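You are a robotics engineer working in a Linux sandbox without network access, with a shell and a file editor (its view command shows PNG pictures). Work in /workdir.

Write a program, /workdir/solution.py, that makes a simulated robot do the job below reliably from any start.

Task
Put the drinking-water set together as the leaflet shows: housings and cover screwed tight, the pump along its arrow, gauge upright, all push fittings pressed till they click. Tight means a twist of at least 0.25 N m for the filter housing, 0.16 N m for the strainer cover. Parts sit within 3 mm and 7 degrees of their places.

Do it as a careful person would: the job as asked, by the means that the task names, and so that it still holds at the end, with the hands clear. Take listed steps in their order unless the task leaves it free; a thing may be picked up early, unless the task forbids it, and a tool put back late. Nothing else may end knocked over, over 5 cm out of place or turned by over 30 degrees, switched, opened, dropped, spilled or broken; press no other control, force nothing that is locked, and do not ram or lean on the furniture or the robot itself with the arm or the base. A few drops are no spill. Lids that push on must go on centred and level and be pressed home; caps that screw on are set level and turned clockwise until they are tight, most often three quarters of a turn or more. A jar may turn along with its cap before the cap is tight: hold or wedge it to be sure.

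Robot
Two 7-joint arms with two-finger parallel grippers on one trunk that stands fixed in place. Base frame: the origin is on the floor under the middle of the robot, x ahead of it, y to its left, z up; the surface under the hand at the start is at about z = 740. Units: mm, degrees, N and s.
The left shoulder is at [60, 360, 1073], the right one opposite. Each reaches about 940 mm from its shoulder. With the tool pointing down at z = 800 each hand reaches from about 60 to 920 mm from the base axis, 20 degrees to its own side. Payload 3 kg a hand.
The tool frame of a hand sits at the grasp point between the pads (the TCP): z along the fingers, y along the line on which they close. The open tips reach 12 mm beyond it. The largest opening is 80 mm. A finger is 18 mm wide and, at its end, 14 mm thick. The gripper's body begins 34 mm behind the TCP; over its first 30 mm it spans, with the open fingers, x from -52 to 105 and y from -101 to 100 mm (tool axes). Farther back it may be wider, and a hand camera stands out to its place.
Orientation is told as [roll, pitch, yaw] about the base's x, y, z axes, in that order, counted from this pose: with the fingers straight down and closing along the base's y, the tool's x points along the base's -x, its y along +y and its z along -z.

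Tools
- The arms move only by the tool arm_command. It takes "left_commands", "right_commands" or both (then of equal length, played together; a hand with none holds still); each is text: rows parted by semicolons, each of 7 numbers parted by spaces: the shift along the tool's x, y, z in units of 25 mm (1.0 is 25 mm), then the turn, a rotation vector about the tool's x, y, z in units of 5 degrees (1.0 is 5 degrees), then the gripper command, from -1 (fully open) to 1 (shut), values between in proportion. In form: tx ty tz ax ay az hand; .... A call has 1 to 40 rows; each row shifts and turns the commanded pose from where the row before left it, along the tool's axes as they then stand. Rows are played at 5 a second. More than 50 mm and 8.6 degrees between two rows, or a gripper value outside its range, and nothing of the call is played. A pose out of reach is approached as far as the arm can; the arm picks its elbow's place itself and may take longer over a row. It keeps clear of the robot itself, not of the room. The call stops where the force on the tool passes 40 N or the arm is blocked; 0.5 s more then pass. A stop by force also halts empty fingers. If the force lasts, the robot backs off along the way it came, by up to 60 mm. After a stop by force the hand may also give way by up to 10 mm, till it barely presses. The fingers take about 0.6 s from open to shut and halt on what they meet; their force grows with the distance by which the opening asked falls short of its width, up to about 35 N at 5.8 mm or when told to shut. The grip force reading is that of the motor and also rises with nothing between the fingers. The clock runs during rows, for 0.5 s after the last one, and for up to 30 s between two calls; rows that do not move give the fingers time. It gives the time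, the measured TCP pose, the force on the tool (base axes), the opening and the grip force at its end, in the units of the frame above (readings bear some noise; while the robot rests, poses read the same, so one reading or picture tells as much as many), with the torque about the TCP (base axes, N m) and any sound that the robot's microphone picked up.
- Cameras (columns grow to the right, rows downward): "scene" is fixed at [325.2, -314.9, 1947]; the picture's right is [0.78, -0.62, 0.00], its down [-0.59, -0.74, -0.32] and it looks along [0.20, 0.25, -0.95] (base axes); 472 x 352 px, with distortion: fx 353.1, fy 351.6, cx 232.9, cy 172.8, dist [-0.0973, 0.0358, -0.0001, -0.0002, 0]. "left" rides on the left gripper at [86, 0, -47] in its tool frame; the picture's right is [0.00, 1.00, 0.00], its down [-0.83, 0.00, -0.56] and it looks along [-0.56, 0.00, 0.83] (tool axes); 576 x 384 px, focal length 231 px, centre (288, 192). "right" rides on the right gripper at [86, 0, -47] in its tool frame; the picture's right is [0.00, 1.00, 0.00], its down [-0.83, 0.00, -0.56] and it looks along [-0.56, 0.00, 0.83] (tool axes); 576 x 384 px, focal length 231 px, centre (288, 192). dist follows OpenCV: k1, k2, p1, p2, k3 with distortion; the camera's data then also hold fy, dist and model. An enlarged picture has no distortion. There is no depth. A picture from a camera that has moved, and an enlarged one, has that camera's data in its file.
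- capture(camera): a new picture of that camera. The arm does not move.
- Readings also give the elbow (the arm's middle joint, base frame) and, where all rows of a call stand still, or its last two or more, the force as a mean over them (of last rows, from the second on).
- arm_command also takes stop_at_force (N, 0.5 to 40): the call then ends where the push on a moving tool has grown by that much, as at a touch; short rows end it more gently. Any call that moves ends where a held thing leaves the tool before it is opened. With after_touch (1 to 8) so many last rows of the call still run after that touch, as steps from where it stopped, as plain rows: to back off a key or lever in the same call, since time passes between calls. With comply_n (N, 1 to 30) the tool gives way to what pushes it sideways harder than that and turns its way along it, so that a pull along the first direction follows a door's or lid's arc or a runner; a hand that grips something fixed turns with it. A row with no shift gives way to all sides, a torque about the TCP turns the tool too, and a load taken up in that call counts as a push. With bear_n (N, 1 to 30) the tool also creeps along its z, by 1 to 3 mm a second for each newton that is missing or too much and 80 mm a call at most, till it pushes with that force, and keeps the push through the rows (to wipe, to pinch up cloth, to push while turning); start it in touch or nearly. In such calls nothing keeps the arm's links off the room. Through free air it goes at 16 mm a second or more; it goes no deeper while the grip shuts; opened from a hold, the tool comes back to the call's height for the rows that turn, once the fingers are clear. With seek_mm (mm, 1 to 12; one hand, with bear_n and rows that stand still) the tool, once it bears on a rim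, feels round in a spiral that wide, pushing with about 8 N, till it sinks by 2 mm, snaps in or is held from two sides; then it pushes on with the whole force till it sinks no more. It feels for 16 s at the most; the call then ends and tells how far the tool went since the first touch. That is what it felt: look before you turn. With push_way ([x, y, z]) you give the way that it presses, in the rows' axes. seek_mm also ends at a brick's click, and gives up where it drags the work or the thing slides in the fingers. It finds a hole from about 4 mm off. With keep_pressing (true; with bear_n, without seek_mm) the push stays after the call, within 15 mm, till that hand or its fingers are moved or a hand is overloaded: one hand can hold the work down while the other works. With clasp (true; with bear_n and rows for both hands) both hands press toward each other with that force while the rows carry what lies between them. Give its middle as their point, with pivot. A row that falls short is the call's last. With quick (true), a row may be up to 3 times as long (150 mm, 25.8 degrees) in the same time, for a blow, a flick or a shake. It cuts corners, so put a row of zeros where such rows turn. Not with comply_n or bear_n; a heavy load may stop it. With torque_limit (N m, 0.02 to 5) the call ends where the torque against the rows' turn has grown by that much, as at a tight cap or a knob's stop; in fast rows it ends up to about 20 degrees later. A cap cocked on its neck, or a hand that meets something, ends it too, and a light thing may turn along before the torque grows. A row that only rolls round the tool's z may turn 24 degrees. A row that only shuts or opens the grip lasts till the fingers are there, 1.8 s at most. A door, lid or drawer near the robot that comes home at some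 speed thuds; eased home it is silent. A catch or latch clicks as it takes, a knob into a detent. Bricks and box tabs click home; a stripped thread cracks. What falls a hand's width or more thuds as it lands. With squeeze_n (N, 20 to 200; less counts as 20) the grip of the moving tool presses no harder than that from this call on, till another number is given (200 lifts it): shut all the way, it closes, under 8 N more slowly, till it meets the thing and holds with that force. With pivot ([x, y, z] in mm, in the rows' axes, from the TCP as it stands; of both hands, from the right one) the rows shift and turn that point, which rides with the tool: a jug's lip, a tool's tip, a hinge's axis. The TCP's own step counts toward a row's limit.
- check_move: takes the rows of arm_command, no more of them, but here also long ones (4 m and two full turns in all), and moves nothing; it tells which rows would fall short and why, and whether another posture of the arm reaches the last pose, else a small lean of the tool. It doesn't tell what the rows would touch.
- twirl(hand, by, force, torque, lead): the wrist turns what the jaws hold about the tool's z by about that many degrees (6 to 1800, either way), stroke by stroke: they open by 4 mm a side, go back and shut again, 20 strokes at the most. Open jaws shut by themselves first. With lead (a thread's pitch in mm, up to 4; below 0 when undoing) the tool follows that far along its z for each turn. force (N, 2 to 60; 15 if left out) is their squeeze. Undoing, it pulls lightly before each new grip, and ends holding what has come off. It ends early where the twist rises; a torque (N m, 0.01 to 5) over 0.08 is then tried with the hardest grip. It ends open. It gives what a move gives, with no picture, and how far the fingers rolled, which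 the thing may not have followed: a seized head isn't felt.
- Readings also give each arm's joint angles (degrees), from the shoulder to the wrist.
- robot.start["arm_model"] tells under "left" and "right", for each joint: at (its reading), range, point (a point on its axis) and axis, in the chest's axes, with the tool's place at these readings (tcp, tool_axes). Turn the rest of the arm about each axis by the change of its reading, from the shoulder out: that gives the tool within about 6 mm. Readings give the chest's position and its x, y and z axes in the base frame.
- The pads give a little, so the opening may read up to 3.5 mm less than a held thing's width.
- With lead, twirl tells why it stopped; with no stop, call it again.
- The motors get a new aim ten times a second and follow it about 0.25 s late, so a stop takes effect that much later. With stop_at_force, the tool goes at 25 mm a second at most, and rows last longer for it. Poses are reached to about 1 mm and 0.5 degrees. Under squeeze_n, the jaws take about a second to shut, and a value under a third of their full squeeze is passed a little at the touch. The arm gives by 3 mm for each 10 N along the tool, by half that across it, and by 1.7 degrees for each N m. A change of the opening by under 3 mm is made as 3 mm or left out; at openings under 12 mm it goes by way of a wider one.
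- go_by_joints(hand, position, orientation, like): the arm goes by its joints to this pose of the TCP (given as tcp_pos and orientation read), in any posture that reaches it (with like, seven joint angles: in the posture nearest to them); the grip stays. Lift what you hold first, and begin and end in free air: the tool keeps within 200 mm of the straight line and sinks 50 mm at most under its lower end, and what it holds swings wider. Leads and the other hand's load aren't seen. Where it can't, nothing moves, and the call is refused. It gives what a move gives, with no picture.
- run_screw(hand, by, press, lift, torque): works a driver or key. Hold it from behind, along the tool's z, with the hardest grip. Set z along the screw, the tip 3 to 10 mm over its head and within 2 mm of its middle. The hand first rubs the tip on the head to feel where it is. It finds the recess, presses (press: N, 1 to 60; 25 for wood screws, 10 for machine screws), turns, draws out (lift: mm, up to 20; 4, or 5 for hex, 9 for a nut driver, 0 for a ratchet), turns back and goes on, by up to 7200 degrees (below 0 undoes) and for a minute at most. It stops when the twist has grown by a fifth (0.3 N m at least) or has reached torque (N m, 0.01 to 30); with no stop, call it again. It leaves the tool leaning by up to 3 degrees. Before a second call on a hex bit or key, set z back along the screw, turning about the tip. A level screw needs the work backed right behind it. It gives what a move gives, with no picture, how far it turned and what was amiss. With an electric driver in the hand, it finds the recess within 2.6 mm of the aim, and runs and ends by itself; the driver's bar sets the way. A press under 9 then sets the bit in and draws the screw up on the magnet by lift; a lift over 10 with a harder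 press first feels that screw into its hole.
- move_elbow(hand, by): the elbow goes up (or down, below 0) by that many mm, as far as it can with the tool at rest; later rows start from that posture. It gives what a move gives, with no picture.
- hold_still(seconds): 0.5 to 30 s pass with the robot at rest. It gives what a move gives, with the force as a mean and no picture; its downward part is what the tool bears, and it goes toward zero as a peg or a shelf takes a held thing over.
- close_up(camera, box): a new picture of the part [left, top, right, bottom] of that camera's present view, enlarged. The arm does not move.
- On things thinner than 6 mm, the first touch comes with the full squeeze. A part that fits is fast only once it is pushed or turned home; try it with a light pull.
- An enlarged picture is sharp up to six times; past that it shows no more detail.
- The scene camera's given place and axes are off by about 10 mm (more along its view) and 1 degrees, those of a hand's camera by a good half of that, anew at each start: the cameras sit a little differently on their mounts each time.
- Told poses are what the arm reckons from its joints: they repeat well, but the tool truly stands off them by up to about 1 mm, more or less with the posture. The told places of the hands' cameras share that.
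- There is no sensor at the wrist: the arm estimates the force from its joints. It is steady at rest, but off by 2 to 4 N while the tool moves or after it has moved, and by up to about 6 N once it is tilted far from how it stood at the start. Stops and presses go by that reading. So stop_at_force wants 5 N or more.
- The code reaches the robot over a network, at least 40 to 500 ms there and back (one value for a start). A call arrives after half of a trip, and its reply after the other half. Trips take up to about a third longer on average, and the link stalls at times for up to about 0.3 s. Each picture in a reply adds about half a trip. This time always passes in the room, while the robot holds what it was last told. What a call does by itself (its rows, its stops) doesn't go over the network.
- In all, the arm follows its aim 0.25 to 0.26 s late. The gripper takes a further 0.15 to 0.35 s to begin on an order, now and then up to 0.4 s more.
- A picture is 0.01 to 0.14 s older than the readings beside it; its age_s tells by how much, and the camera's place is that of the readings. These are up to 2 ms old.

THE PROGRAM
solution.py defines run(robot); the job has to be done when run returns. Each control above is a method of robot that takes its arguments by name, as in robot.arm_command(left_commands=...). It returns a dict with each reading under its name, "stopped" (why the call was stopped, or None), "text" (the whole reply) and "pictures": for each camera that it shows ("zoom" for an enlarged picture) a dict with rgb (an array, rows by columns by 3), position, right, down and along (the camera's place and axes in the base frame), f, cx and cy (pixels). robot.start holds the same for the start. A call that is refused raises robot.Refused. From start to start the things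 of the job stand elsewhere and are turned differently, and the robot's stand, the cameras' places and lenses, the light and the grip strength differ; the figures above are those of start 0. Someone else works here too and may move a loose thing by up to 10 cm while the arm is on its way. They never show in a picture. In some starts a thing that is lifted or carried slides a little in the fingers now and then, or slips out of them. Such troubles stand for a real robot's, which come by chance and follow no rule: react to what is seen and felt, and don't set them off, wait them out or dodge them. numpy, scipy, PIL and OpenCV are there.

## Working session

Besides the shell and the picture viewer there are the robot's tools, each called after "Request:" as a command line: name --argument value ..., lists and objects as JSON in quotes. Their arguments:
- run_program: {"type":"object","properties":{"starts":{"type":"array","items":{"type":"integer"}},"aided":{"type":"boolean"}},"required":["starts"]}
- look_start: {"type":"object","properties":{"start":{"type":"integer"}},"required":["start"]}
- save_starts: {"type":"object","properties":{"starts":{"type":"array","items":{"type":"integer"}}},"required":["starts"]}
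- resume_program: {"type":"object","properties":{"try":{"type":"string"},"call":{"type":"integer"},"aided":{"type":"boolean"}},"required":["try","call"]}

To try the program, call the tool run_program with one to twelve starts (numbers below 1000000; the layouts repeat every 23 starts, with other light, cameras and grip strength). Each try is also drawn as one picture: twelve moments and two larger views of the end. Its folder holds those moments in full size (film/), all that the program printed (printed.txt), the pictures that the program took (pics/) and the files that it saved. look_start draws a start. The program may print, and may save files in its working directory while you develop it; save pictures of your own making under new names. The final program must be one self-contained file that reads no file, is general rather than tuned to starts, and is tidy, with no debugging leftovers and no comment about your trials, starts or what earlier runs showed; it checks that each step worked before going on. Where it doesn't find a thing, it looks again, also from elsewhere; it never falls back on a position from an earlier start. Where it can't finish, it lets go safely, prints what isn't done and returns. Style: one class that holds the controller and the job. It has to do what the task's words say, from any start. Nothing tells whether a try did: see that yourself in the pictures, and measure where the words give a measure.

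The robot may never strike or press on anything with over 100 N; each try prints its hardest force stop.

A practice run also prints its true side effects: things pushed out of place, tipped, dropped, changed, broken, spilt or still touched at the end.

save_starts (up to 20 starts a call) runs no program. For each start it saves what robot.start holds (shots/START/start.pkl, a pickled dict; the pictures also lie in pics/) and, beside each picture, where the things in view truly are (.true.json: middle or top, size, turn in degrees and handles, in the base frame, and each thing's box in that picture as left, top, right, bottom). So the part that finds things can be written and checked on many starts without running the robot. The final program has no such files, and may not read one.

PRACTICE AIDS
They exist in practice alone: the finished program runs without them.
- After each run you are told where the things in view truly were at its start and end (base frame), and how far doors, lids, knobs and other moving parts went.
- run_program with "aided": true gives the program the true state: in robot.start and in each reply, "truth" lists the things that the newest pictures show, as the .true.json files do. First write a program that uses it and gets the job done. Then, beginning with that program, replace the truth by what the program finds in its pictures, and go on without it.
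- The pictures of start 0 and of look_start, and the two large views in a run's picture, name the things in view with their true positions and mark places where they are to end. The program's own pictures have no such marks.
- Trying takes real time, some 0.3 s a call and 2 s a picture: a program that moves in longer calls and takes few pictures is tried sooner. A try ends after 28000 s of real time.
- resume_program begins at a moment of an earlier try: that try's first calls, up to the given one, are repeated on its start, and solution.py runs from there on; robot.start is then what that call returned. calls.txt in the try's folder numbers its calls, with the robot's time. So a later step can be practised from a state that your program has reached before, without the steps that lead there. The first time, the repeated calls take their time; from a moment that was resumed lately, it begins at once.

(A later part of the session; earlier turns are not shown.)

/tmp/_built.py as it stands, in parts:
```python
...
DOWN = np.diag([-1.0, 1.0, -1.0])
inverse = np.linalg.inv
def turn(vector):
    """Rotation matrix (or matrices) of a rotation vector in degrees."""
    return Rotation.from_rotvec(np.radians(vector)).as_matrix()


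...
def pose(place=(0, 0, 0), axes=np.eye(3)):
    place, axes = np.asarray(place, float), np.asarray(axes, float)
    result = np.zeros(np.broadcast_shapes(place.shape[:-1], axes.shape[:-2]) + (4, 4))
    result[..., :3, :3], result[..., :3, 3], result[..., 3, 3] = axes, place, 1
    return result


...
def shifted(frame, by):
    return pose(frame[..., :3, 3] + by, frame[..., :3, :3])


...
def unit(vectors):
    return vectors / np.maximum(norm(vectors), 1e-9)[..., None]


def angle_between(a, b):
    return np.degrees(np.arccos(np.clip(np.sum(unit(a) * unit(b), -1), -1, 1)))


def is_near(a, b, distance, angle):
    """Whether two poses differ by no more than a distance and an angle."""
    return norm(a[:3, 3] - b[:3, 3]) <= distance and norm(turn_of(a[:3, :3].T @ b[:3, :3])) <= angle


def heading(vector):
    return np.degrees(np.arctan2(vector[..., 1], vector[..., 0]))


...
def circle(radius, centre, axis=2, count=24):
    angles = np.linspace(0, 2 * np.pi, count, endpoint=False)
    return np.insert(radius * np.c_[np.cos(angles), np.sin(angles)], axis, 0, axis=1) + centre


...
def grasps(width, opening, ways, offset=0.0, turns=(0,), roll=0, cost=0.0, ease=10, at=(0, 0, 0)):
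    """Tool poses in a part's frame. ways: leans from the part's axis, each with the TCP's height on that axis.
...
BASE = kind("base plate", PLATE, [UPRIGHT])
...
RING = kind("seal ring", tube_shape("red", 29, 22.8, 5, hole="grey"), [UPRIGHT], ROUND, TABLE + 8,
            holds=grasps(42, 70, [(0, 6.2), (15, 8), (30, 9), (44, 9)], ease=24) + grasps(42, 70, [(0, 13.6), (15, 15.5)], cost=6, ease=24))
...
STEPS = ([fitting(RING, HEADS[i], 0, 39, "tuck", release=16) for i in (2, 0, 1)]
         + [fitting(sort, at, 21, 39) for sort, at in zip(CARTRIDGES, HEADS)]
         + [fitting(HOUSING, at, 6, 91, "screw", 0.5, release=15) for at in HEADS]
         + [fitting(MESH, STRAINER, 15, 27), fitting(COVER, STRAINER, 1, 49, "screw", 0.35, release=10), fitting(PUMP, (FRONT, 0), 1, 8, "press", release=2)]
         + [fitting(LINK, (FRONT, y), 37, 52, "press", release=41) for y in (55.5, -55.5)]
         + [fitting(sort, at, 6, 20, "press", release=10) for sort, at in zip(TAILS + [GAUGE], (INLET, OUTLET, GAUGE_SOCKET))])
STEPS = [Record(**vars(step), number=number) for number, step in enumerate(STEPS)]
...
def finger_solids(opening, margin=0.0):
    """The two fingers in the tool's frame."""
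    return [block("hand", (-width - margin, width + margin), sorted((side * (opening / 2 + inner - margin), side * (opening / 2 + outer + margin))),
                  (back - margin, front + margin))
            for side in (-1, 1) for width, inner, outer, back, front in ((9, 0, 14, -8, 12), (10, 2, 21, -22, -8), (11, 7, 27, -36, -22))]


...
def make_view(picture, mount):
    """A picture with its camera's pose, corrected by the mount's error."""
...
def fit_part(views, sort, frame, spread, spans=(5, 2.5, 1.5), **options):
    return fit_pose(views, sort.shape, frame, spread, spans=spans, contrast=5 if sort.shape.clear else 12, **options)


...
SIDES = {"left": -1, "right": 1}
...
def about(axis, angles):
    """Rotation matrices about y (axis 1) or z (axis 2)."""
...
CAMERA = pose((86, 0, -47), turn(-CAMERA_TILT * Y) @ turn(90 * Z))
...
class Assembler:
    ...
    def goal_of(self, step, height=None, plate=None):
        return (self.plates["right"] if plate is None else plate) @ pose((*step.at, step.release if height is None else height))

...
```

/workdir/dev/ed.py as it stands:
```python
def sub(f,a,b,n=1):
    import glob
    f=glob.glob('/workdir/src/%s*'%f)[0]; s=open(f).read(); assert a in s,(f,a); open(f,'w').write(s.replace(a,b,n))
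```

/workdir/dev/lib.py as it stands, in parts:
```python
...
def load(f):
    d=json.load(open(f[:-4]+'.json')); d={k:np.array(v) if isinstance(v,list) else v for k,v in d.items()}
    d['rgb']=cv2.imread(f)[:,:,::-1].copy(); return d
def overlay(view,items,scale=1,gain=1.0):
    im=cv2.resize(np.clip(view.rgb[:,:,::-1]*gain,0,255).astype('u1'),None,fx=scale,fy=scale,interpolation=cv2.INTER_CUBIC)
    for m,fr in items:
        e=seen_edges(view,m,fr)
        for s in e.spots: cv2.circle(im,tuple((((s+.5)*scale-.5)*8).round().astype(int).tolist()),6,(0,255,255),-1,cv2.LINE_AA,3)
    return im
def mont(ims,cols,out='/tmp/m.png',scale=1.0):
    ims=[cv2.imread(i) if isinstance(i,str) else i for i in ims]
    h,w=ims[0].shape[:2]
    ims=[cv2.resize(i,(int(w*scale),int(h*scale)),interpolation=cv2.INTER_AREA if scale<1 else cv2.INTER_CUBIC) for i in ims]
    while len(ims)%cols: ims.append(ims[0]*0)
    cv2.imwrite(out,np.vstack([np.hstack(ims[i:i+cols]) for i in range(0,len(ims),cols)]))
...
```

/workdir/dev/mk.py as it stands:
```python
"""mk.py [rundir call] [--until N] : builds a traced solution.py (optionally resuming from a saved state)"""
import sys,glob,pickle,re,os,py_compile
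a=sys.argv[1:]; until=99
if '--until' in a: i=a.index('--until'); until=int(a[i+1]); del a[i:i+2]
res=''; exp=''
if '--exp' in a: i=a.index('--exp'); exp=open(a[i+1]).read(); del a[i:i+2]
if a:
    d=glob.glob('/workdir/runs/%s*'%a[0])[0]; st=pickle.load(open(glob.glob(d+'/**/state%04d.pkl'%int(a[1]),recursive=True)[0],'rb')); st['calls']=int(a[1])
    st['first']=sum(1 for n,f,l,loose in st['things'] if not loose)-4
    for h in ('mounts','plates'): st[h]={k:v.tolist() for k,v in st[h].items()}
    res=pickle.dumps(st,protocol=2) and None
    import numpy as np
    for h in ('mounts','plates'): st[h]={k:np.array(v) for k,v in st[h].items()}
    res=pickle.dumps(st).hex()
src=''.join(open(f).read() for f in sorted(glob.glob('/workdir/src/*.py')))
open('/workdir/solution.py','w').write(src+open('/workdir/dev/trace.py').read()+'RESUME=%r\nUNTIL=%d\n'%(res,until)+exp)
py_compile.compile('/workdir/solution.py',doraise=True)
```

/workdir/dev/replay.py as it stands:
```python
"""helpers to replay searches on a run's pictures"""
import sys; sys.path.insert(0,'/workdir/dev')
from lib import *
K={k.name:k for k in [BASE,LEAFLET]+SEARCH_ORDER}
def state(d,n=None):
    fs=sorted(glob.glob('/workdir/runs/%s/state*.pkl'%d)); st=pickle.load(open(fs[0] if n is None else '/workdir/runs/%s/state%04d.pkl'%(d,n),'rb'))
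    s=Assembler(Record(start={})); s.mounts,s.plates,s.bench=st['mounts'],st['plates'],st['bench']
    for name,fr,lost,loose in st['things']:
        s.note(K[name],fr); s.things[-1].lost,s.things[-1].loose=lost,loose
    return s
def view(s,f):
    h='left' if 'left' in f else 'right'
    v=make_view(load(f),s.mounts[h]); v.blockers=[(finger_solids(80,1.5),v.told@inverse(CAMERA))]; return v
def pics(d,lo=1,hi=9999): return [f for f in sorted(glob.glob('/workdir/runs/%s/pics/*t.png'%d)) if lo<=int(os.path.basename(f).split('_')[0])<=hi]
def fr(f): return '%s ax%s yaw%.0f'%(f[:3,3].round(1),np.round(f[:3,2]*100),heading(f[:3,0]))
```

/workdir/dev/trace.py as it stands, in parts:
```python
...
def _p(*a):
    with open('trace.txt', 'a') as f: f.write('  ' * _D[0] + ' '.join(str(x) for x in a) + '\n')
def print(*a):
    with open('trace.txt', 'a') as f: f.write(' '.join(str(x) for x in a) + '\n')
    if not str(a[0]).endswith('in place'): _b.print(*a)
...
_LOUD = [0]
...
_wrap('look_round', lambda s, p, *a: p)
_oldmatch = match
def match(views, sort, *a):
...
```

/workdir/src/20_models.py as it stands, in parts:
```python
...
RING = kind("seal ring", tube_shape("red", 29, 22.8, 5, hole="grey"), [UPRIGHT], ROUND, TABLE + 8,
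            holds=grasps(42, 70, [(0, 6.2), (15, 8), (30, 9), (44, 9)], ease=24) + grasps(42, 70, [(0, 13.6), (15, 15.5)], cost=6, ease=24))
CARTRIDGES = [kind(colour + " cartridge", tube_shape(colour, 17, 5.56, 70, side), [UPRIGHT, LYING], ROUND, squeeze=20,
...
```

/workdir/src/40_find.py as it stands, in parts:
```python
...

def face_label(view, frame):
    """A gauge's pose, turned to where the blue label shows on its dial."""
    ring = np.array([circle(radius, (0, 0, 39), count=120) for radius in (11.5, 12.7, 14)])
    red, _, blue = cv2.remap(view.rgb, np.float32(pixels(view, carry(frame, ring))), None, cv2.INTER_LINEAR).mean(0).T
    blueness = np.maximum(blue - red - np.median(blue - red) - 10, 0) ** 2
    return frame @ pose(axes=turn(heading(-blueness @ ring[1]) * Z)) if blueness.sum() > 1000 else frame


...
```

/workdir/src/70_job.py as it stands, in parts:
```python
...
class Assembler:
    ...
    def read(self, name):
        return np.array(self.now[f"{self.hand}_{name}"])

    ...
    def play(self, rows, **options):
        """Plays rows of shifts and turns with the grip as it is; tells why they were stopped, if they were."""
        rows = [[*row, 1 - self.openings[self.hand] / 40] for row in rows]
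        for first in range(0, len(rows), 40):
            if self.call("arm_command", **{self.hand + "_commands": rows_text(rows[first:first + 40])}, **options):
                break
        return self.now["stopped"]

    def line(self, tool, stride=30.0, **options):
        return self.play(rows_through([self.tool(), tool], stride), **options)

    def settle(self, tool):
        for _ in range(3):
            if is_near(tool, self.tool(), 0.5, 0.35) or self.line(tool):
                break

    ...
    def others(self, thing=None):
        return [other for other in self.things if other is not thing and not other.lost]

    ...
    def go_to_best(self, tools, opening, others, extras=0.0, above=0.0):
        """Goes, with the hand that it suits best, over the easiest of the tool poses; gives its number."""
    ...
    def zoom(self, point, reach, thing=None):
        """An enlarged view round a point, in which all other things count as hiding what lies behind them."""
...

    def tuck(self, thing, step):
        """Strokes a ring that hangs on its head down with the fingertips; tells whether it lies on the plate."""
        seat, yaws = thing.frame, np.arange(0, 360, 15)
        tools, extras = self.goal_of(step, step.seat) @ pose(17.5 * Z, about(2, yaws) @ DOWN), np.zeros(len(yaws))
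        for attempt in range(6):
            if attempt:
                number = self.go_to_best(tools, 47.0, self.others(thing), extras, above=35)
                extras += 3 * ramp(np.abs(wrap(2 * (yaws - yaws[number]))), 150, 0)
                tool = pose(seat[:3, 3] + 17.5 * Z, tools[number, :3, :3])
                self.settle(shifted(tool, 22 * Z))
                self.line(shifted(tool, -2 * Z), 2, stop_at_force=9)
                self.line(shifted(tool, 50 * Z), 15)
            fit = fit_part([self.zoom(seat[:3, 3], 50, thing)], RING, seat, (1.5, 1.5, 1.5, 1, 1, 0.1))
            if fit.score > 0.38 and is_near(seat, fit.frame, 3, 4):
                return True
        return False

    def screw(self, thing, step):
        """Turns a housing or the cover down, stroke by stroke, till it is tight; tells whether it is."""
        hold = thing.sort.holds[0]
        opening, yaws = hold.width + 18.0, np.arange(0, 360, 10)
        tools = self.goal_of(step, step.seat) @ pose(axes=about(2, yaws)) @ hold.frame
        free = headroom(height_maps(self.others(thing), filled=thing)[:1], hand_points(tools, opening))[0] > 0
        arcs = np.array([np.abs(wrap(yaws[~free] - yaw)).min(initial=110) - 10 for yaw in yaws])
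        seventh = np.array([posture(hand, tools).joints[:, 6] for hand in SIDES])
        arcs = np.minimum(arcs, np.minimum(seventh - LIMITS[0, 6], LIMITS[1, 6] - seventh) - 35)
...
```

```bash
cd /workdir && cat > /tmp/t1.py <<'EOF'
import sys; sys.path.insert(0,'/workdir/dev')
from replay import *
ims=[]
for d,hand,k,nums in (('049_start26','right',0,(101,111,120,129,138,147)),('046_start3','right',0,(60,70,79,88)),('046_start14','right',0,(52,)),('049_start32','right',0,(58,)),('049_start35','right',0,(54,)),('049_start35','left',1,(86,93,101))):
    s=state(d)
    for n in nums:
        f='/workdir/runs/%s/pics/%03d_zoom.png'%(d,n)
        if not os.path.exists(f): print('no',f); continue
        best=None
        for h in SIDES:
            v=make_view(load(f),s.mounts[h]); v.blockers=[(finger_solids(47,1.5),v.told@inverse(CAMERA)),(BASE.solids,s.plates[h])]
            seat=s.goal_of(STEPS[k],0,s.plates[h])
            ways=circle(1,(0,0,0),count=12); t=time.time()
            fits=[fit_part([v],RING,pose(seat[:3,3]+11*Z,turn(24*np.cross(w,Z))),(2,2,2,4,4,0.1),guesses=100) for w in ways]
            sc=np.array([x.score for x in fits]); b=fits[sc.argmax()]
            if best is None or b.score>best[0].score: best=(b,v,h,sc,seat,time.time()-t)
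        b,v,h,sc,seat,t=best
        print(d,n,h,sc,'high at',round(heading(-b.frame[:3,2])),'tilt',round(angle_between(b.frame[:3,2],Z)),b.frame[:3,3]-seat[:3,3],'%.2fs'%t)
        ims.append(overlay(v,[(RING.shape,b.frame)]))
mont(ims,4,'/tmp/m.png',0.6)
EOF
python3 /tmp/t1.py
```

```text
049_start26 101 left [0. 0. 0. 0. 0. 0. 0. 0. 0. 0. 0. 0.] high at 0 tilt 24 [ 0.  0. 11.] 0.02s
no /workdir/runs/049_start26/pics/111_zoom.png
no /workdir/runs/049_start26/pics/120_zoom.png
no /workdir/runs/049_start26/pics/129_zoom.png
no /workdir/runs/049_start26/pics/138_zoom.png
no /workdir/runs/049_start26/pics/147_zoom.png
no /workdir/runs/046_start3/pics/060_zoom.png
no /workdir/runs/046_start3/pics/070_zoom.png
no /workdir/runs/046_start3/pics/079_zoom.png
no /workdir/runs/046_start3/pics/088_zoom.png
no /workdir/runs/046_start14/pics/052_zoom.png
no /workdir/runs/049_start32/pics/058_zoom.png
no /workdir/runs/049_start35/pics/054_zoom.png
no /workdir/runs/049_start35/pics/086_zoom.png
no /workdir/runs/049_start35/pics/093_zoom.png
no /workdir/runs/049_start35/pics/101_zoom.png
```

```bash
cd /workdir && ls runs/049_start26/pics | grep png | sort -n | sed -n 10,45p | tr '\n' ' '; cat runs/049_start26/pics/101_zoom.json; sed -n 1,30p dev/fm.py
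```

```text
018_right.png 021_right.png 025_left.png 027_left.png 030_left.png 032_left.png 034_left.png 037_left.png 039_left.png 046_zoom.png 056_zoom.png 070_zoom.png 087_zoom.png 101_zoom.png 112_zoom.png 121_zoom.png 132_zoom.png 142_zoom.png 152_zoom.png 162_zoom.png 172_zoom.png 176_right.png 178_right.png 181_right.png 183_right.png 185_right.png 187_right.png 189_right.png 192_right.png 194_right.png 197_left.png 199_left.png 202_left.png 204_left.png 206_left.png 208_left.png {"position": [554.2, 271.9, 911.0], "right": [-0.0981, -0.9952, -0.0018], "down": [-0.9923, 0.0977, 0.0757], "along": [-0.0751, 0.0092, -0.9971], "f": 693.8, "cx": 282.0, "cy": 21.0, "age_s": 0.039}"""fm.py RUN picnumbers... : montage of the last (or all with 'a') fit overlays for those pictures"""
import sys,glob,cv2,numpy as np
d=glob.glob('/workdir/runs/%s*'%sys.argv[1])[0]; ims=[]
for a in sys.argv[2:]:
    n=int(a.split('.')[0].rstrip('a')); fs=sorted(glob.glob(d+'/f%03d_*.jpg'%n),key=lambda f:int(f.split('_')[-1][:-4]))
    for f in (fs if a.endswith('a') else [fs[int(a.split('.')[1])]] if '.' in a else fs[:1]):
        im=cv2.resize(cv2.imread(f),(576,384)); cv2.putText(im,f.split('/')[-1][:-4],(5,18),0,.6,(255,255,255),2); ims.append(im)
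c=min(len(ims),2 if len(ims)<=4 else 3)
while len(ims)%c: ims.append(ims[0]*0)
m=np.vstack([np.hstack(ims[i:i+c]) for i in range(0,len(ims),c)])
if c==3: m=cv2.resize(m,None,fx=.8,fy=.8,interpolation=cv2.INTER_AREA)
cv2.imwrite('/tmp/m.png',m)
```

```bash
cd /workdir && cat >> dev/replay.py <<'EOF'
def pic(d,n):
    """the trace's picN"""
    return [f for f in sorted(glob.glob('/workdir/runs/%s/pics/*.png'%d),key=lambda f:int(os.path.basename(f).split('_')[0])) if not os.path.basename(f).startswith('000')][n-1]
EOF
sed -i "s/(101,111,120,129,138,147)/range(22,28)/; s/(60,70,79,88)/range(18,22)/; s/(52,)/(18,)/; s/(58,)/(18,)/; s/(54,)/(18,)/; s/(86,93,101)/(22,23,24)/; s#f='/workdir/runs/%s/pics/%03d_zoom.png'%(d,n)#f=pic(d,n)#" /tmp/t1.py; python3 /tmp/t1.py
```

```text
049_start26 22 right [0.26 0.27 0.32 0.35 0.33 0.27 0.25 0.28 0.69 0.69 0.69 0.28] high at -89 tilt 24 [-0.36  1.16 11.43] 0.20s
049_start26 23 right [0.21 0.19 0.16 0.18 0.18 0.18 0.23 0.52 0.68 0.47 0.24 0.21] high at -119 tilt 21 [-0.22 -0.3  10.76] 0.19s
049_start26 24 right [0.26 0.23 0.2  0.18 0.21 0.2  0.3  0.4  0.64 0.49 0.35 0.23] high at -118 tilt 20 [-0.1  -0.29 10.83] 0.19s
049_start26 25 right [0.21 0.22 0.26 0.29 0.28 0.27 0.39 0.66 0.48 0.36 0.26 0.25] high at -145 tilt 18 [-0.62  0.18 10.77] 0.19s
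049_start26 26 right [0.19 0.19 0.15 0.2  0.22 0.24 0.64 0.47 0.29 0.24 0.22 0.19] high at -165 tilt 18 [-0.34  0.09 10.73] 0.19s
049_start26 27 right [0.21 0.22 0.2  0.23 0.18 0.21 0.28 0.49 0.43 0.34 0.25 0.24] high at -129 tilt 21 [-0.4  -0.12  9.62] 0.19s
046_start3 18 right [0.34 0.31 0.34 0.37 0.35 0.3  0.28 0.34 0.67 0.7  0.67 0.36] high at -88 tilt 19 [-0.21 -0.1  10.46] 0.20s
046_start3 19 right [0.24 0.19 0.2  0.23 0.17 0.19 0.19 0.26 0.66 0.66 0.4  0.3 ] high at -105 tilt 19 [-0.14 -0.14 10.61] 0.19s
046_start3 20 right [0.32 0.27 0.26 0.26 0.28 0.24 0.29 0.41 0.65 0.69 0.44 0.36] high at -89 tilt 19 [ 0.1  -0.24 10.6 ] 0.21s
046_start3 21 right [0.23 0.17 0.2  0.19 0.24 0.21 0.24 0.24 0.51 0.63 0.35 0.28] high at -90 tilt 20 [-0.18  0.84 10.21] 0.20s
046_start14 18 left [0.64 0.25 0.36 0.27 0.3  0.34 0.32 0.32 0.31 0.34 0.46 0.66] high at -25 tilt 18 [-0.38 -1.05 10.1 ] 0.20s
049_start32 18 left [0.69 0.51 0.31 0.34 0.34 0.35 0.32 0.32 0.32 0.35 0.55 0.68] high at -16 tilt 19 [-0.31 -0.94 10.25] 0.20s
049_start35 18 left [0.56 0.33 0.27 0.32 0.31 0.34 0.3  0.3  0.29 0.4  0.5  0.64] high at -29 tilt 19 [-0.44 -0.94  9.74] 0.20s
049_start35 22 left [0.28 0.47 0.67 0.67 0.35 0.28 0.25 0.29 0.31 0.31 0.25 0.25] high at 64 tilt 22 [ 0.1  -0.69 10.68] 0.20s
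049_start35 23 left [0.22 0.24 0.49 0.65 0.65 0.17 0.17 0.16 0.18 0.17 0.2  0.19] high at 92 tilt 21 [ 0.07 -0.43  9.85] 0.19s
049_start35 24 left [0.3  0.61 0.62 0.37 0.31 0.26 0.23 0.21 0.2  0.21 0.2  0.24] high at 47 tilt 21 [ 0.02 -0.91 10.91] 0.21s
```

```bash
cd /workdir && for f in runs/04[169]_*/trace.txt; do awk -v f=$(echo $f | cut -d/ -f2) '/> bring.*seal ring.*last True/{b=$7" "$8" mode "$10" "$NF; p=1; fits=""} p&&/fit pic/&&!/plate/{last2=last1; last1=$0} p&&/< lower/{lo=$0; ff=last2; p=0} /> tuck/{q=1;n=0} q&&/fit pic/{n++} /< tuck/{q=0; sub(/^ */,"",lo); sub(/^ *fit pic[0-9]* */,"",ff); print f, b, "looks",n, "|", ff, "|", substr(lo,1,38)}' $f; done
```

```text
041_start10 left 15h>15h mode 3 yaw15 looks 1 | score 0.59 n177 [ 0.  -0.2 -0.2  0.  -0.3 -0. ] | < lower True off [ 0.  -0.3 -2.7] F [ 
041_start10 left 15h>15h mode 3 yaw-30 looks 1 | score 0.58 n178 [ 0.6  0.  -0.4 -0.1  0.4 -0.8] | < lower True off [ 0.7 -0.2 -2.3] F [-
041_start10 right 44h>44h mode 20 yaw120 looks 1 | score 0.79 n146 [ 0.5  0.6  0.1 -0.9 -0.4  1.1] | < lower True off [ 0.6 -0.1 -2.7] F [-
041_start3 left 15h>15h mode 11 yaw15 looks 1 | score 0.59 n184 [ 0.8  0.4 -0.   0.1 -0.1  0.9] | < lower True off [ 0.   0.5 -3.1] F [-
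041_start3 right 15h>15h mode 24 yaw-105 looks 1 | score 0.57 n179 [ 0.1 -0.2  0.2 -0.  -0.2 -0.1] | < lower True off [-0.1  0.5 -2.4] F [-
041_start4 left 0>0 mode 8 yaw-75 looks 1 | score 0.57 n183 [ 0.5  0.2  0.  -0.5  0.1 -0.7] | < lower True off [-0.7  0.4 -3.3] F [ 
041_start4 left 0>0 mode 8 yaw-75 looks 1 | score 0.61 n187 [ 0.5  0.6  0.3 -0.1 -0.1 -0.1] | < lower True off [ 0.1 -0.3 -2.7] F [ 
041_start4 left 15h>15h mode 11 yaw-15 looks 1 | score 0.59 n184 [ 3.4  0.3  0.3 -0.1  0.1 -0.5] | < lower True off [-0.1 -0.2 -2.4] F [ 
041_start6 left 0>0 mode 0 yaw-75 looks 1 | score 0.63 n182 [-1.7 -0.8 -0.4 -0.1  0.8 -0.1] | < lower True off [ 0.8 -0.9 -3.3] F [ 
041_start6 left 15h>15h mode 3 yaw15 looks 1 | score 0.67 n180 [ 0.1 -0.6 -0.8  0.2 -0.3  0.5] | < lower True off [ 0.2 -0.7 -3.2] F [-
041_start6 left 30h>30h mode 5 yaw-0 looks 1 | score 0.72 n169 [ 0.3 -0.6  0.5 -0.  -0.   0.5] | < lower True off [-1.  -0.1 -2.7] F [0
046_start14 left 15h>15h mode 3 yaw-15 looks 2 | score 0.60 n181 [ 0.2  0.3  0.3 -0.1 -0.3 -0.1] | < lower True off [-0.1  0.2 -2.3] F [ 
046_start14 left 0>0 mode 0 yaw-75 looks 1 | score 0.60 n181 [-1.6  0.6 -0.4 -0.1  0.9 -0.1] | < lower True off [ 0.6 -0.6 -3.3] F [1
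046_start14 left 15h>15h mode 11 yaw30 looks 1 | score 0.57 n184 [ 0.8  0.5 -0.6 -0.2  0.2 -0.4] | < lower True off [ 0.2 -0.5  2.6] F [1
046_start15 left 15h>15h mode 3 yaw-0 looks 1 | score 0.65 n181 [-0.4  0.1  0.3 -0.  -0.6  0. ] | < lower True off [-0.1  0.3 -2.3] F [-
046_start15 left 0>0 mode 0 yaw-60 looks 1 | score 0.58 n181 [ 0.2  0.4 -0.8 -0.2 -0.4 -0.2] | < lower True off [-0.2 -0.  -3.1] F [-
046_start15 left 0>0 mode 0 yaw-75 looks 1 | score 0.56 n183 [ 1.7  0.1 -1.   0.1  0.2  0.1] | < lower True off [ 1.  -0.2  2.6] F [-
046_start19 right 0>0 mode 13 yaw75 looks 1 | score 0.62 n188 [ 0.8  0.9 -1.   0.7 -0.3  0.6] | < lower True off [ 0.3 -0.1 -1.6] F [-
046_start19 left 30h>30h mode 5 yaw-15 looks 1 | score 0.69 n163 [-0.1 -0.4  0.4 -0.  -0.   0.3] | < lower True off [ 1.2 -0.2 -0.2] F [-
046_start3 right 30h>30h mode 18 yaw-90 looks 5 | score 0.66 n178 [-0.2  0.2  0.3  0.  -0.7 -0.1] | < lower True off [-0.3 -0.3 -2.6] F [ 
046_start3 left 0>0 mode 1 yaw105 looks 1 | score 0.57 n185 [ 0.9 -0.1 -0.8  0.5  0.1  0.6] | < lower True off [ 0.7 -0.1 -0.4] F [-
046_start3 left 15h>15h mode 11 yaw-30 looks 1 | score 0.58 n185 [ 0.1  0.1 -0.1  0.1  0.2  1. ] | < lower True off [ 0.1 -0.2 -1.4] F [ 
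046_start8 right 0>0 mode 21 yaw60 looks 1 | score 0.57 n181 [ 1.3  0.  -0.6  0.2  0.1  0.3] | < lower True off [-0.  -0.4 -1.5] F [ 
046_start8 left 15h>15h mode 11 yaw-15 looks 1 | score 0.55 n185 [ 0.2 -0.1 -0.1 -0.2  0.  -1. ] | < lower True off [ 0.   0.6 -3. ] F [-
046_start8 right 0>0 mode 21 yaw60 looks 1 | score 0.57 n181 [ 0.7 -0.1 -0.7  0.  -0.1  0. ] | < lower True off [ 0.3 -0.  -0.5] F [ 
049_start26 right 30h>30h mode 18 yaw-90 looks 6 | score 0.70 n178 [ 0.2 -0.1  1.1 -0.  -0.9  0. ] | < lower True off [ 0.1  0.4 -2.6] F [-
049_start26 left 0>0 mode 1 yaw105 looks 1 | score 0.58 n181 [ 0.5 -0.4 -0.3 -0.1 -0.  -0.1] | < lower True off [ 0.1 -0.3 -2.5] F [-
049_start26 left 30h>30h mode 5 yaw-15 looks 1 | score 0.72 n176 [-0.3 -0.6 -0.1 -0.1 -0.3  0.7] | < lower True off [-0.3  0.1 -2.9] F [-
049_start27 left 15h>15h mode 3 yaw-15 looks 1 | score 0.50 n182 [-0.2  0.6 -0.2 -0.2 -0.1 -1. ] | < lower True off [-0.5 -0.5 -2.1] F [0
049_start27 left 0>0 mode 0 yaw-75 looks 1 | score 0.50 n177 [ 0.4 -0.  -0.6  0.1 -0.2  0.1] | < lower True off [ 0.5 -0.  -2.1] F [ 
049_start27 left 0>0 mode 1 yaw105 looks 1 | score 0.53 n180 [ 0.  -0.2 -0.5 -0.4  0.3 -0.3] | < lower True off [ 0.3 -0.4 -2.9] F [0
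049_start28 left 0>0 mode 0 yaw-75 looks 1 | score 0.50 n178 [-0.7 -0.4 -0.1  0.2 -0.4  0.1] | < lower True off [-0.2  0.5 -3.2] F [-
049_start28 left 0>0 mode 0 yaw-60 looks 1 | score 0.55 n179 [ 0.8 -0.3 -0.6 -0.1  0.  -0.1] | < lower True off [ 0.1  0.5 -3.1] F [ 
049_start28 left 15h>15h mode 3 yaw60 looks 1 | score 0.62 n180 [ 0.5 -0.4 -1.2  0.2 -0.   0.8] | < lower True off [-0.3  0.5 -3.3] F [0
049_start32 left 15h>15h mode 3 yaw-15 looks 2 | score 0.63 n178 [ 0.6  0.2  0.5 -0.  -0.3 -0. ] | < lower True off [-0.4 -0.5 -2.3] F [0
049_start32 left 0>0 mode 0 yaw-75 looks 1 | score 0.58 n185 [ 0.8  0.6  0.3 -0.7 -0.1 -0.7] | < lower True off [-0.4 -0.1  2.6] F [ 
049_start32 left 15h>15h mode 3 yaw15 looks 1 | score 0.64 n179 [ 0.1 -0.1  0.4 -0.1 -0.1 -0.3] | < lower True off [-0.5  0.1 -2.7] F [-
049_start35 left 15h>15h mode 3 yaw-15 looks 2 | score 0.58 n181 [ 0.3  0.5 -0.   0.1 -0.5  0.5] | < lower True off [ 0.3 -0.5 -1.8] F [0
049_start35 left 15h>15h mode 3 yaw60 looks 4 | score 0.54 n181 [-0.2  0.5  0.1  0.2 -0.6  0.8] | < lower True off [-0.2 -0.1 -3.1] F [ 
049_start35 left 0>0 mode 0 yaw-75 looks 1 | score 0.52 n183 [-0.2  0.1  0.3  0.3 -0.4  0.3] | < lower True off [ 0.3  0.4 -3.2] F [1
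049_start42 right 0>0 mode 21 yaw45 looks 1 | score 0.63 n181 [ 0.5  0.1 -0.2 -0.1 -0.6 -0.1] | < lower True off [ 0.  -0.8 -2.9] F [1
049_start42 right 15h>15h mode 24 yaw-75 looks 1 | score 0.64 n183 [ 3.5 -0.1 -1.2  0.   0.7  0.3] | < lower True off [-0.2  0.2 -1.8] F [ 
049_start42 right 0>0 mode 21 yaw45 looks 1 | score 0.65 n179 [ 0.   0.  -0.2  0.1 -0.2  0.1] | < lower True off [-0.1  0.2  3.6] F [-
```

```bash
cd /workdir && cat dev/ed.py && cat > /tmp/e1.py <<'EOF'
import sys; sys.path.insert(0,'/workdir/dev')
from ed import sub
s=open('/workdir/src/70_job.py').read()
old=s[s.index('    def tuck(self'):s.index('    def screw(self')]
new='''    def tuck(self, thing, step):
        """Strokes a ring that hangs on its head down, one fingertip on its high side; tells whether it lies on the plate."""
        seat, yaws = thing.frame, np.arange(0, 360, 15)
        tools, tried = self.goal_of(step, step.seat) @ pose(17.5 * Z, about(2, yaws) @ DOWN), np.zeros(len(yaws))
        for attempt in range(12):
            view = self.zoom(seat[:3, 3], 50, thing)
            flat, hanging = fit_part([view], RING, seat, (1.5, 1.5, 1.5, 1, 1, 0.1)), fit_hanging(view, seat)
            if flat.score > max(0.38, hanging.score) and is_near(seat, flat.frame, 3, 4):
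                return True
            if hanging.score < 0.38 and attempt > 3:
                break
            high = unit(-hanging.frame[:3, 2] * (1, 1, 0))
            number = self.go_to_best(tools, 47.0, self.others(thing), tried + 6 * np.abs(tools[:, :3, 0] @ high), above=35)
            tried[number] += 2
            tool = pose(seat[:3, 3] + 17.5 * Z, tools[number, :3, :3])
            self.settle(shifted(tool, 22 * Z))
            if self.line(shifted(tool, -2 * Z), 2, stop_at_force=9) and self.tool()[2, 3] > tool[2, 3] + 4:
                drag = [*(high @ tool[:3, :3] * 0.5 / 25), 0, 0, 0]
                self.play(np.outer([0, 0, 1, 1, 1, 1, 0, 0, 0, -1, -1, -1, -1], drag), bear_n=16)
            self.line(shifted(tool, 50 * Z), 15)
        return False

'''
sub('70',old,new)
sub('40','''def face_label(''','''def fit_hanging(view, seat):
    """The best fit of a ring that has caught on its head with one side."""
    frames = [pose(seat[:3, 3] + 10.5 * Z, turn(21 * axis)) for axis in circle(1, (0, 0, 0), count=12)]
    return max((fit_part([view], RING, frame, (1.5, 1.5, 1.5, 4, 4, 0.1), guesses=100) for frame in frames), key=lambda fit: fit.score)


def face_label(''')
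sub('20','''holds=grasps(42, 70, [(0, 6.2), (15, 8), (30, 9), (44, 9)], ease=24) + grasps(42, 70, [(0, 13.6), (15, 15.5)], cost=6, ease=24))''',
'''holds=grasps(42, 70, [(0, 6.2)], ease=24) + grasps(42, 70, [(15, 8), (30, 9), (44, 9)], cost=1.5, ease=24)
            + grasps(42, 70, [(0, 13.6), (15, 15.5)], cost=7, ease=24))''')
EOF
python3 /tmp/e1.py
python3 - <<'EOF'
import re
p='/workdir/dev/trace.py'; s=open(p).read()
s=s.replace("_oldmatch = match","""_oldhang = fit_hanging
def fit_hanging(v, seat):
    l, _LOUD[0] = _LOUD[0], 0
    r = _oldhang(v, seat); _LOUD[0] = l
    _p('hanging %.2f high at %.0f' % (r.score, heading(-r.frame[:3, 2]))); return r
_oldmatch = match""")
open(p,'w').write(s)
EOF
cat > /tmp/exp1.py <<'EOF'

def experiment(s):
    s.hand='right'; s.openings['right']=47.
    th=min([t for t in s.things if t.sort is RING and t.loose],key=lambda t:t.frame[0,3]); st=STEPS[0]
    th.frame=s.goal_of(st,0.5)
    print(s.tuck(th,st))
EOF
python3 dev/mk.py 049_start26 78 --exp /tmp/exp1.py
```

```text
def sub(f,a,b,n=1):
    import glob
    f=glob.glob('/workdir/src/%s*'%f)[0]; s=open(f).read(); assert a in s,(f,a); open(f,'w').write(s.replace(a,b,n))
```

Request:
resume_program --try "049_start26" --call 119

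```text
start 26: the program ran to its end; ended at 225 s after 20 calls; force stops 0; side effects: none; picture: runs/052_start26/film.png
truly, at the start (base frame, mm): seal ring middle [504.0, 277.0, 750.0], turned -94.0 degrees; white cartridge middle [783.0, 74.0, 775.0], turned 47.0 degrees; seal ring middle [593.0, 270.0, 750.0], turned -94.0 degrees; black cartridge middle [885.0, 61.0, 775.0], turned -104.0 degrees; seal ring middle [683.0, 264.0, 750.0], turned -94.0 degrees; orange cartridge middle [588.0, 370.0, 775.0], turned -143.0 degrees; strainer mesh middle [832.0, -19.0, 757.0], turned -96.0 degrees; filter housing middle [727.0, -426.0, 768.0], turned -162.0 degrees; filter housing middle [931.0, -503.0, 768.0], turned -98.0 degrees; filter housing middle [526.0, 164.0, 768.0], turned -157.0 degrees; strainer cover middle [504.0, 24.0, 760.0], turned -138.0 degrees; water pump middle [442.0, -488.0, 765.0], turned 123.0 degrees; link pipe middle [472.0, -266.0, 748.0], turned -47.0 degrees; blue hose tail middle [802.0, -218.0, 749.0], turned 119.0 degrees; link pipe middle [806.0, -310.0, 748.0], turned 92.0 degrees; green hose tail middle [376.0, -380.0, 749.0], turned 124.0 degrees
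truly, at the end (base frame, mm): seal ring middle [713.0, -238.0, 766.0], turned -179.0 degrees; white cartridge middle [783.0, 74.0, 775.0], turned 47.0 degrees; seal ring middle [593.0, 271.0, 750.0], turned -94.0 degrees; black cartridge middle [885.0, 61.0, 775.0], turned -104.0 degrees; seal ring middle [683.0, 264.0, 750.0], turned -94.0 degrees; orange cartridge middle [588.0, 370.0, 775.0], turned -143.0 degrees; filter housing middle [727.0, -426.0, 768.0], turned -162.0 degrees; filter housing middle [931.0, -503.0, 768.0], turned -98.0 degrees; filter housing middle [526.0, 164.0, 768.0], turned -157.0 degrees; strainer cover middle [504.0, 24.0, 760.0], turned -138.0 degrees; water pump middle [442.0, -488.0, 765.0], turned 123.0 degrees; blue hose tail middle [480.0, -110.0, 749.0], turned -60.0 degrees; link pipe middle [806.0, -310.0, 748.0], turned 92.0 degrees; pressure gauge middle [672.0, -512.0, 760.0], turned -131.0 degrees; water set leaflet middle [969.0, -187.0, 873.0], turned -88.0 degrees; fittings block middle [581.0, -489.0, 749.0], turned -90.0 degrees
True
cpu 2 calls 98
```

```bash
cd /workdir && cat runs/052_start26/trace.txt | cut -c1-220
```

```text
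> tuck t=201 c=78 
  fit pic1  score 0.28 n148 [ 0.5 -0.5 -0.1  0.1  0.6 -0. ]
  hanging 0.64 high at -118
  . arm_command {'stop_at_force': 9} c=86 t=208.7 tcp [ 713.3 -238.   797.4] F [-0.2  0.1 -0.9] w 46.7 heard None rolled None STOP the force on the tool changed by as much as was 
  . arm_command {'bear_n': 16} c=87 t=211.9 tcp [ 713.3 -237.8  794.9] F [-3.  -0.9 16.4] w 46.9 heard None rolled None STOP None
  fit pic2  score 0.16 n145 [ 1.3 -1.1  0.   0.  -0.1 -0. ]
  hanging 0.63 high at 165
  fit pic3  score 0.64 n147 [ 0.5  0.  -0.6  0.1  0.  -0. ]
  hanging 0.44 high at 68
< tuck True
True
cpu 2 calls 98
```

Request:
resume_program --try "049_start26" --call 100

```text
start 26: the program ran to its end; ended at 222 s after 27 calls; force stops 0; side effects: none; picture: runs/053_start26/film.png
truly, at the start (base frame, mm): seal ring middle [504.0, 277.0, 750.0], turned -94.0 degrees; white cartridge middle [783.0, 74.0, 775.0], turned 47.0 degrees; seal ring middle [593.0, 270.0, 750.0], turned -94.0 degrees; black cartridge middle [885.0, 61.0, 775.0], turned -104.0 degrees; seal ring middle [683.0, 264.0, 750.0], turned -94.0 degrees; orange cartridge middle [588.0, 370.0, 775.0], turned -143.0 degrees; strainer mesh middle [832.0, -19.0, 757.0], turned -96.0 degrees; filter housing middle [727.0, -426.0, 768.0], turned -162.0 degrees; filter housing middle [931.0, -503.0, 768.0], turned -98.0 degrees; filter housing middle [526.0, 164.0, 768.0], turned -157.0 degrees; strainer cover middle [504.0, 24.0, 760.0], turned -138.0 degrees; water pump middle [442.0, -488.0, 765.0], turned 123.0 degrees; link pipe middle [472.0, -266.0, 748.0], turned -47.0 degrees; blue hose tail middle [802.0, -218.0, 749.0], turned 119.0 degrees; link pipe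 middle [806.0, -310.0, 748.0], turned 92.0 degrees; green hose tail middle [376.0, -380.0, 749.0], turned 124.0 degrees
truly, at the end (base frame, mm): seal ring middle [712.0, -239.0, 766.0], turned -178.0 degrees; white cartridge middle [783.0, 74.0, 775.0], turned 47.0 degrees; seal ring middle [593.0, 271.0, 750.0], turned -94.0 degrees; black cartridge middle [885.0, 61.0, 775.0], turned -104.0 degrees; seal ring middle [683.0, 264.0, 750.0], turned -94.0 degrees; orange cartridge middle [588.0, 370.0, 775.0], turned -143.0 degrees; strainer mesh middle [519.0, -179.0, 757.0], turned 113.0 degrees; filter housing middle [727.0, -426.0, 768.0], turned -162.0 degrees; filter housing middle [931.0, -503.0, 768.0], turned -98.0 degrees; filter housing middle [526.0, 164.0, 768.0], turned -157.0 degrees; strainer cover middle [504.0, 24.0, 760.0], turned -138.0 degrees; water pump middle [442.0, -488.0, 765.0], turned 123.0 degrees; blue hose tail middle [480.0, -110.0, 749.0], turned -60.0 degrees; link pipe middle [806.0, -310.0, 748.0], turned 92.0 degrees; pressure gauge middle [672.0, -512.0, 760.0], turned -131.0 degrees; water set leaflet middle [969.0, -187.0, 873.0], turned -88.0 degrees
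True
cpu 3 calls 105
```

```bash
cd /workdir && cat runs/053_start26/trace.txt | cut -c1-220; awk '/> mount.*strainer cover/{p=1} p{print} /< mount/{if(p)exit}' runs/049_start35/trace.txt | tail -42 | cut -c1-250
```

```text
> tuck t=180 c=78 
  fit pic1  score 0.26 n163 [ 1.7  0.4 -0.5 -0.3 -0.2  0. ]
  hanging 0.71 high at -89
  . arm_command {'stop_at_force': 9} c=86 t=191.3 tcp [ 712.4 -237.9  783.8] F [-0.7  0.   0.8] w 46.9 heard None rolled None STOP the force on the tool changed by as much as was 
  fit pic2  score 0.29 n147 [-0.3  0.3 -0.2 -0.2 -0.3  0. ]
  hanging 0.69 high at -88
  . arm_command {'stop_at_force': 9} c=95 t=205.6 tcp [ 712.  -237.9  784. ] F [-0.1  0.4  0. ] w 46.9 heard None rolled None STOP the force on the tool changed by as much as was 
  fit pic3  score 0.29 n147 [-0.7 -0.2 -0.6 -0.1 -0.1  0. ]
  hanging 0.65 high at -91
  . arm_command {'stop_at_force': 9} c=102 t=216.8 tcp [ 712.7 -238.1  801.3] F [-1.3 -0.7  0.1] w 46.7 heard None rolled None STOP the force on the tool changed by as much as was 
  . arm_command {'bear_n': 16} c=103 t=220.0 tcp [ 712.6 -238.8  781.4] F [-5.8 -1.5 14.1] w 46.7 heard None rolled None STOP None
  fit pic4  score 0.60 n146 [ 0.  -1.  -0.6 -0.1 -0.1 -0. ]
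  hanging 0.42 high at -24
< tuck True
True
cpu 3 calls 105
> mount t=881 c=504 10 strainer cover
  > bring t=881 c=504 strainer cover left 35h>55l mode 6 cost 4.5 last True from [487.8 -46.2 760. ] ax[ 77. -64.   0.] yaw-39 to [625.6  86.8 772.9] ax[  0.  -0. 100.] yaw-90
      fit pic61  score 0.52 n362 [-0.3  0.9  0.7  0.1  0.2  0.2]
      fit pic61  score 0.52 n362 [ 2.8 -1.7  0.7  0.1  0.2  0.2]
      fit pic61  score 0.52 n362 [-3.3  3.5  0.7  0.1  0.2  0.2]
      fit pic61  score 0.31 n352 [-1.2  1.7  0.   0.1  0.1  0.5]
      fit pic61  score 0.33 n352 [-3.4  3.5  0.3  0.1  0.1  0.3]
      fit pic61  score 0.36 n352 [ 1.  -0.1  0.3  0.2  0.3  0.3]
      . arm_command {'squeeze_n': 200} c=517 t=897.6 tcp [518.3 -70.7 760.5] F [-0.6  2.3 -0.2] w 39.0 heard None rolled None STOP None
    < take True [487.4 -45.3 760.8] ax[ 77. -64.  -0.] yaw142 w 39.0
    fit pic62  score 0.68 n337 [ 0.1  0.4  0.4  0.1  0.1 -0.1]
    fit pic62  score 0.47 n323 [-1.3  0.2  2.7 -0.   0.9  0. ]
    fit pic62  score 0.68 n337 [ 0.1  0.4  0.4 -0.   0.1 -0.2]
    fit pic62 plate score 0.58 n155 [ 1.4  1.   0.5 -0.   0.  -0. ]
      . arm_command {'stop_at_force': 7} c=525 t=912.9 tcp [624.9  87.8 813.7] F [-5.2  2.5  1. ] w 39.0 heard None rolled None STOP the force on the tool changed by as much as was 
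    < lower True off [-1.3 -0.4 -0.8] F [-5.2  2.5  1. ]
  < bring True
    > screw t=918 c=529 
      fit pic63 plate score 0.52 n673 [-0.3  0.7 -0.1 -0.   0.   0. ]
      . twirl {'by': 60.0, 'force': 30, 'torque': 0.35, 'lead': 3.0} c=540 t=938.3 tcp [624.9  87.6 819.7] F [0.8 2.1 1. ] w 60.8 heard None rolled 60.0 STOP None
      . twirl {'by': 60.0, 'force': 30, 'torque': 0.35, 'lead': 3.0} c=546 t=950.9 tcp [625.   87.2 819.1] F [ 1.8  2.  -0.3] w 60.0 heard None rolled 60.0 STOP None
      . twirl {'by': 60.0, 'force': 30, 'torque': 0.35, 'lead': 3.0} c=552 t=963.3 tcp [624.9  87.3 818.6] F [ 0.   2.3 -0.3] w 60.2 heard None rolled 60.0 STOP None
      . twirl {'by': 60.0, 'force': 30, 'torque': 0.35, 'lead': 3.0} c=558 t=975.9 tcp [624.8  88.2 816.9] F [1.1 1.6 1. ] w 60.8 heard None rolled 60.0 STOP None
      . twirl {'by': 60.0, 'force': 30, 'torque': 0.35, 'lead': 3.0} c=564 t=988.2 tcp [624.1  86.8 816.6] F [ 1.7  3.5 -0.1] w 60.2 heard None rolled 60.0 STOP None
      . twirl {'by': 60.0, 'force': 30, 'torque': 0.35, 'lead': 3.0} c=567 t=998.0 tcp [624.7  87.8 816.8] F [-0.9  2.5  1.8] w 61.0 heard None rolled 60.0 STOP None
      . twirl {'by': 60.0, 'force': 30, 'torque': 0.35, 'lead': 3.0} c=572 t=1009.4 tcp [625.1  87.  816.4] F [1.6 3.5 2.4] w 60.2 heard None rolled 60.0 STOP None
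      . twirl {'by': 60.0, 'force': 30, 'torque': 0.35, 'lead': 3.0} c=578 t=1021.7 tcp [624.8  87.2 815.1] F [2.  2.1 0.6] w 60.2 heard None rolled 60.0 STOP None
      . twirl {'by': 60.0, 'force': 30, 'torque': 0.35, 'lead': 3.0} c=584 t=1034.1 tcp [624.8  87.5 815.1] F [ 2.1  3.  -0.4] w 60.6 heard None rolled 60.0 STOP None
      . twirl {'by': 60.0, 'force': 30, 'torque': 0.35, 'lead': 3.0} c=588 t=1044.7 tcp [625.   87.5 814.9] F [ 1.9  1.  -0.1] w 60.4 heard None rolled 60.0 STOP None
      . twirl {'by': 60.0, 'force': 30, 'torque': 0.35, 'lead': 3.0} c=594 t=1057.0 tcp [624.7  87.8 813.6] F [ 1.4 -0.6 -0.3] w 60.2 heard None rolled 60.0 STOP None
      . twirl {'by': 60.0, 'force': 30, 'torque': 0.35, 'lead': 3.0} c=600 t=1069.6 tcp [624.9  87.2 813.8] F [1.1 1.3 2.2] w 60.2 heard None rolled 60.0 STOP None
      . twirl {'by': 60.0, 'force': 30, 'torque': 0.35, 'lead': 3.0} c=606 t=1082.1 tcp [633.5  89.  813.1] F [25.7 -0.4 -6.7] w 56.8 heard None rolled 60.0 STOP None
    < screw False
    > seek t=1088 c=609 strainer cover
looking for the strainer cover
      > look_round t=1088 c=609 [626.6  88.2 740. ]
      match strainer cover None
      match strainer cover 0.39 0.19 False [628.5  94.7 740. ] ax[ -0.   0. 100.] yaw-168
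      match strainer cover 0.11 0.33 False [625.4  87.5 796.4] ax[   0.   -0. -100.] yaw-4
    < seek True [626.6  88.2 774.2] ax[  0.   0. 100.] yaw-90
  < fasten False [ 0.9  1.3 10.4]
< mount False
```

```bash
cd /workdir && for f in runs/04[169]_*/trace.txt; do awk -v f=$(echo $f | cut -d/ -f2) '/> screw/{t=0;n=0} /\. twirl/{for(i=1;i<=NF;i++) if($i=="rolled") t+=$(i+1); n++} /< screw/{s=s" "t"/"n} END{print f,s}' $f; done
```

```text
041_start10  1086/6 1085/6 1064/6 1061/18
041_start3 
041_start4  1092/6 1065/6 1064/6 1042/9
041_start6  1071/6 1099/6 1087/6 1061/18
046_start14  1078/6 1071/6 1070/6 1063/11
046_start15  1093/6 1089/8 1082/8 1092/19
046_start19 
046_start3  1093/6 1063/6 1092/6
046_start8  1077/6 1096/6 1086/6 1063/12
049_start26  1092/6 1070/6 1070/6 1073/11
049_start27  1085/6 1092/6 1092/7 1061/18
049_start28  1086/6 1064/6 1092/6 1061/18
049_start32  1064/6 1092/6 1064/6 1081/10
049_start35  1063/6 1064/6 1071/6 780/13
049_start42  1063/6 1085/6 1070/6 1042/9
```

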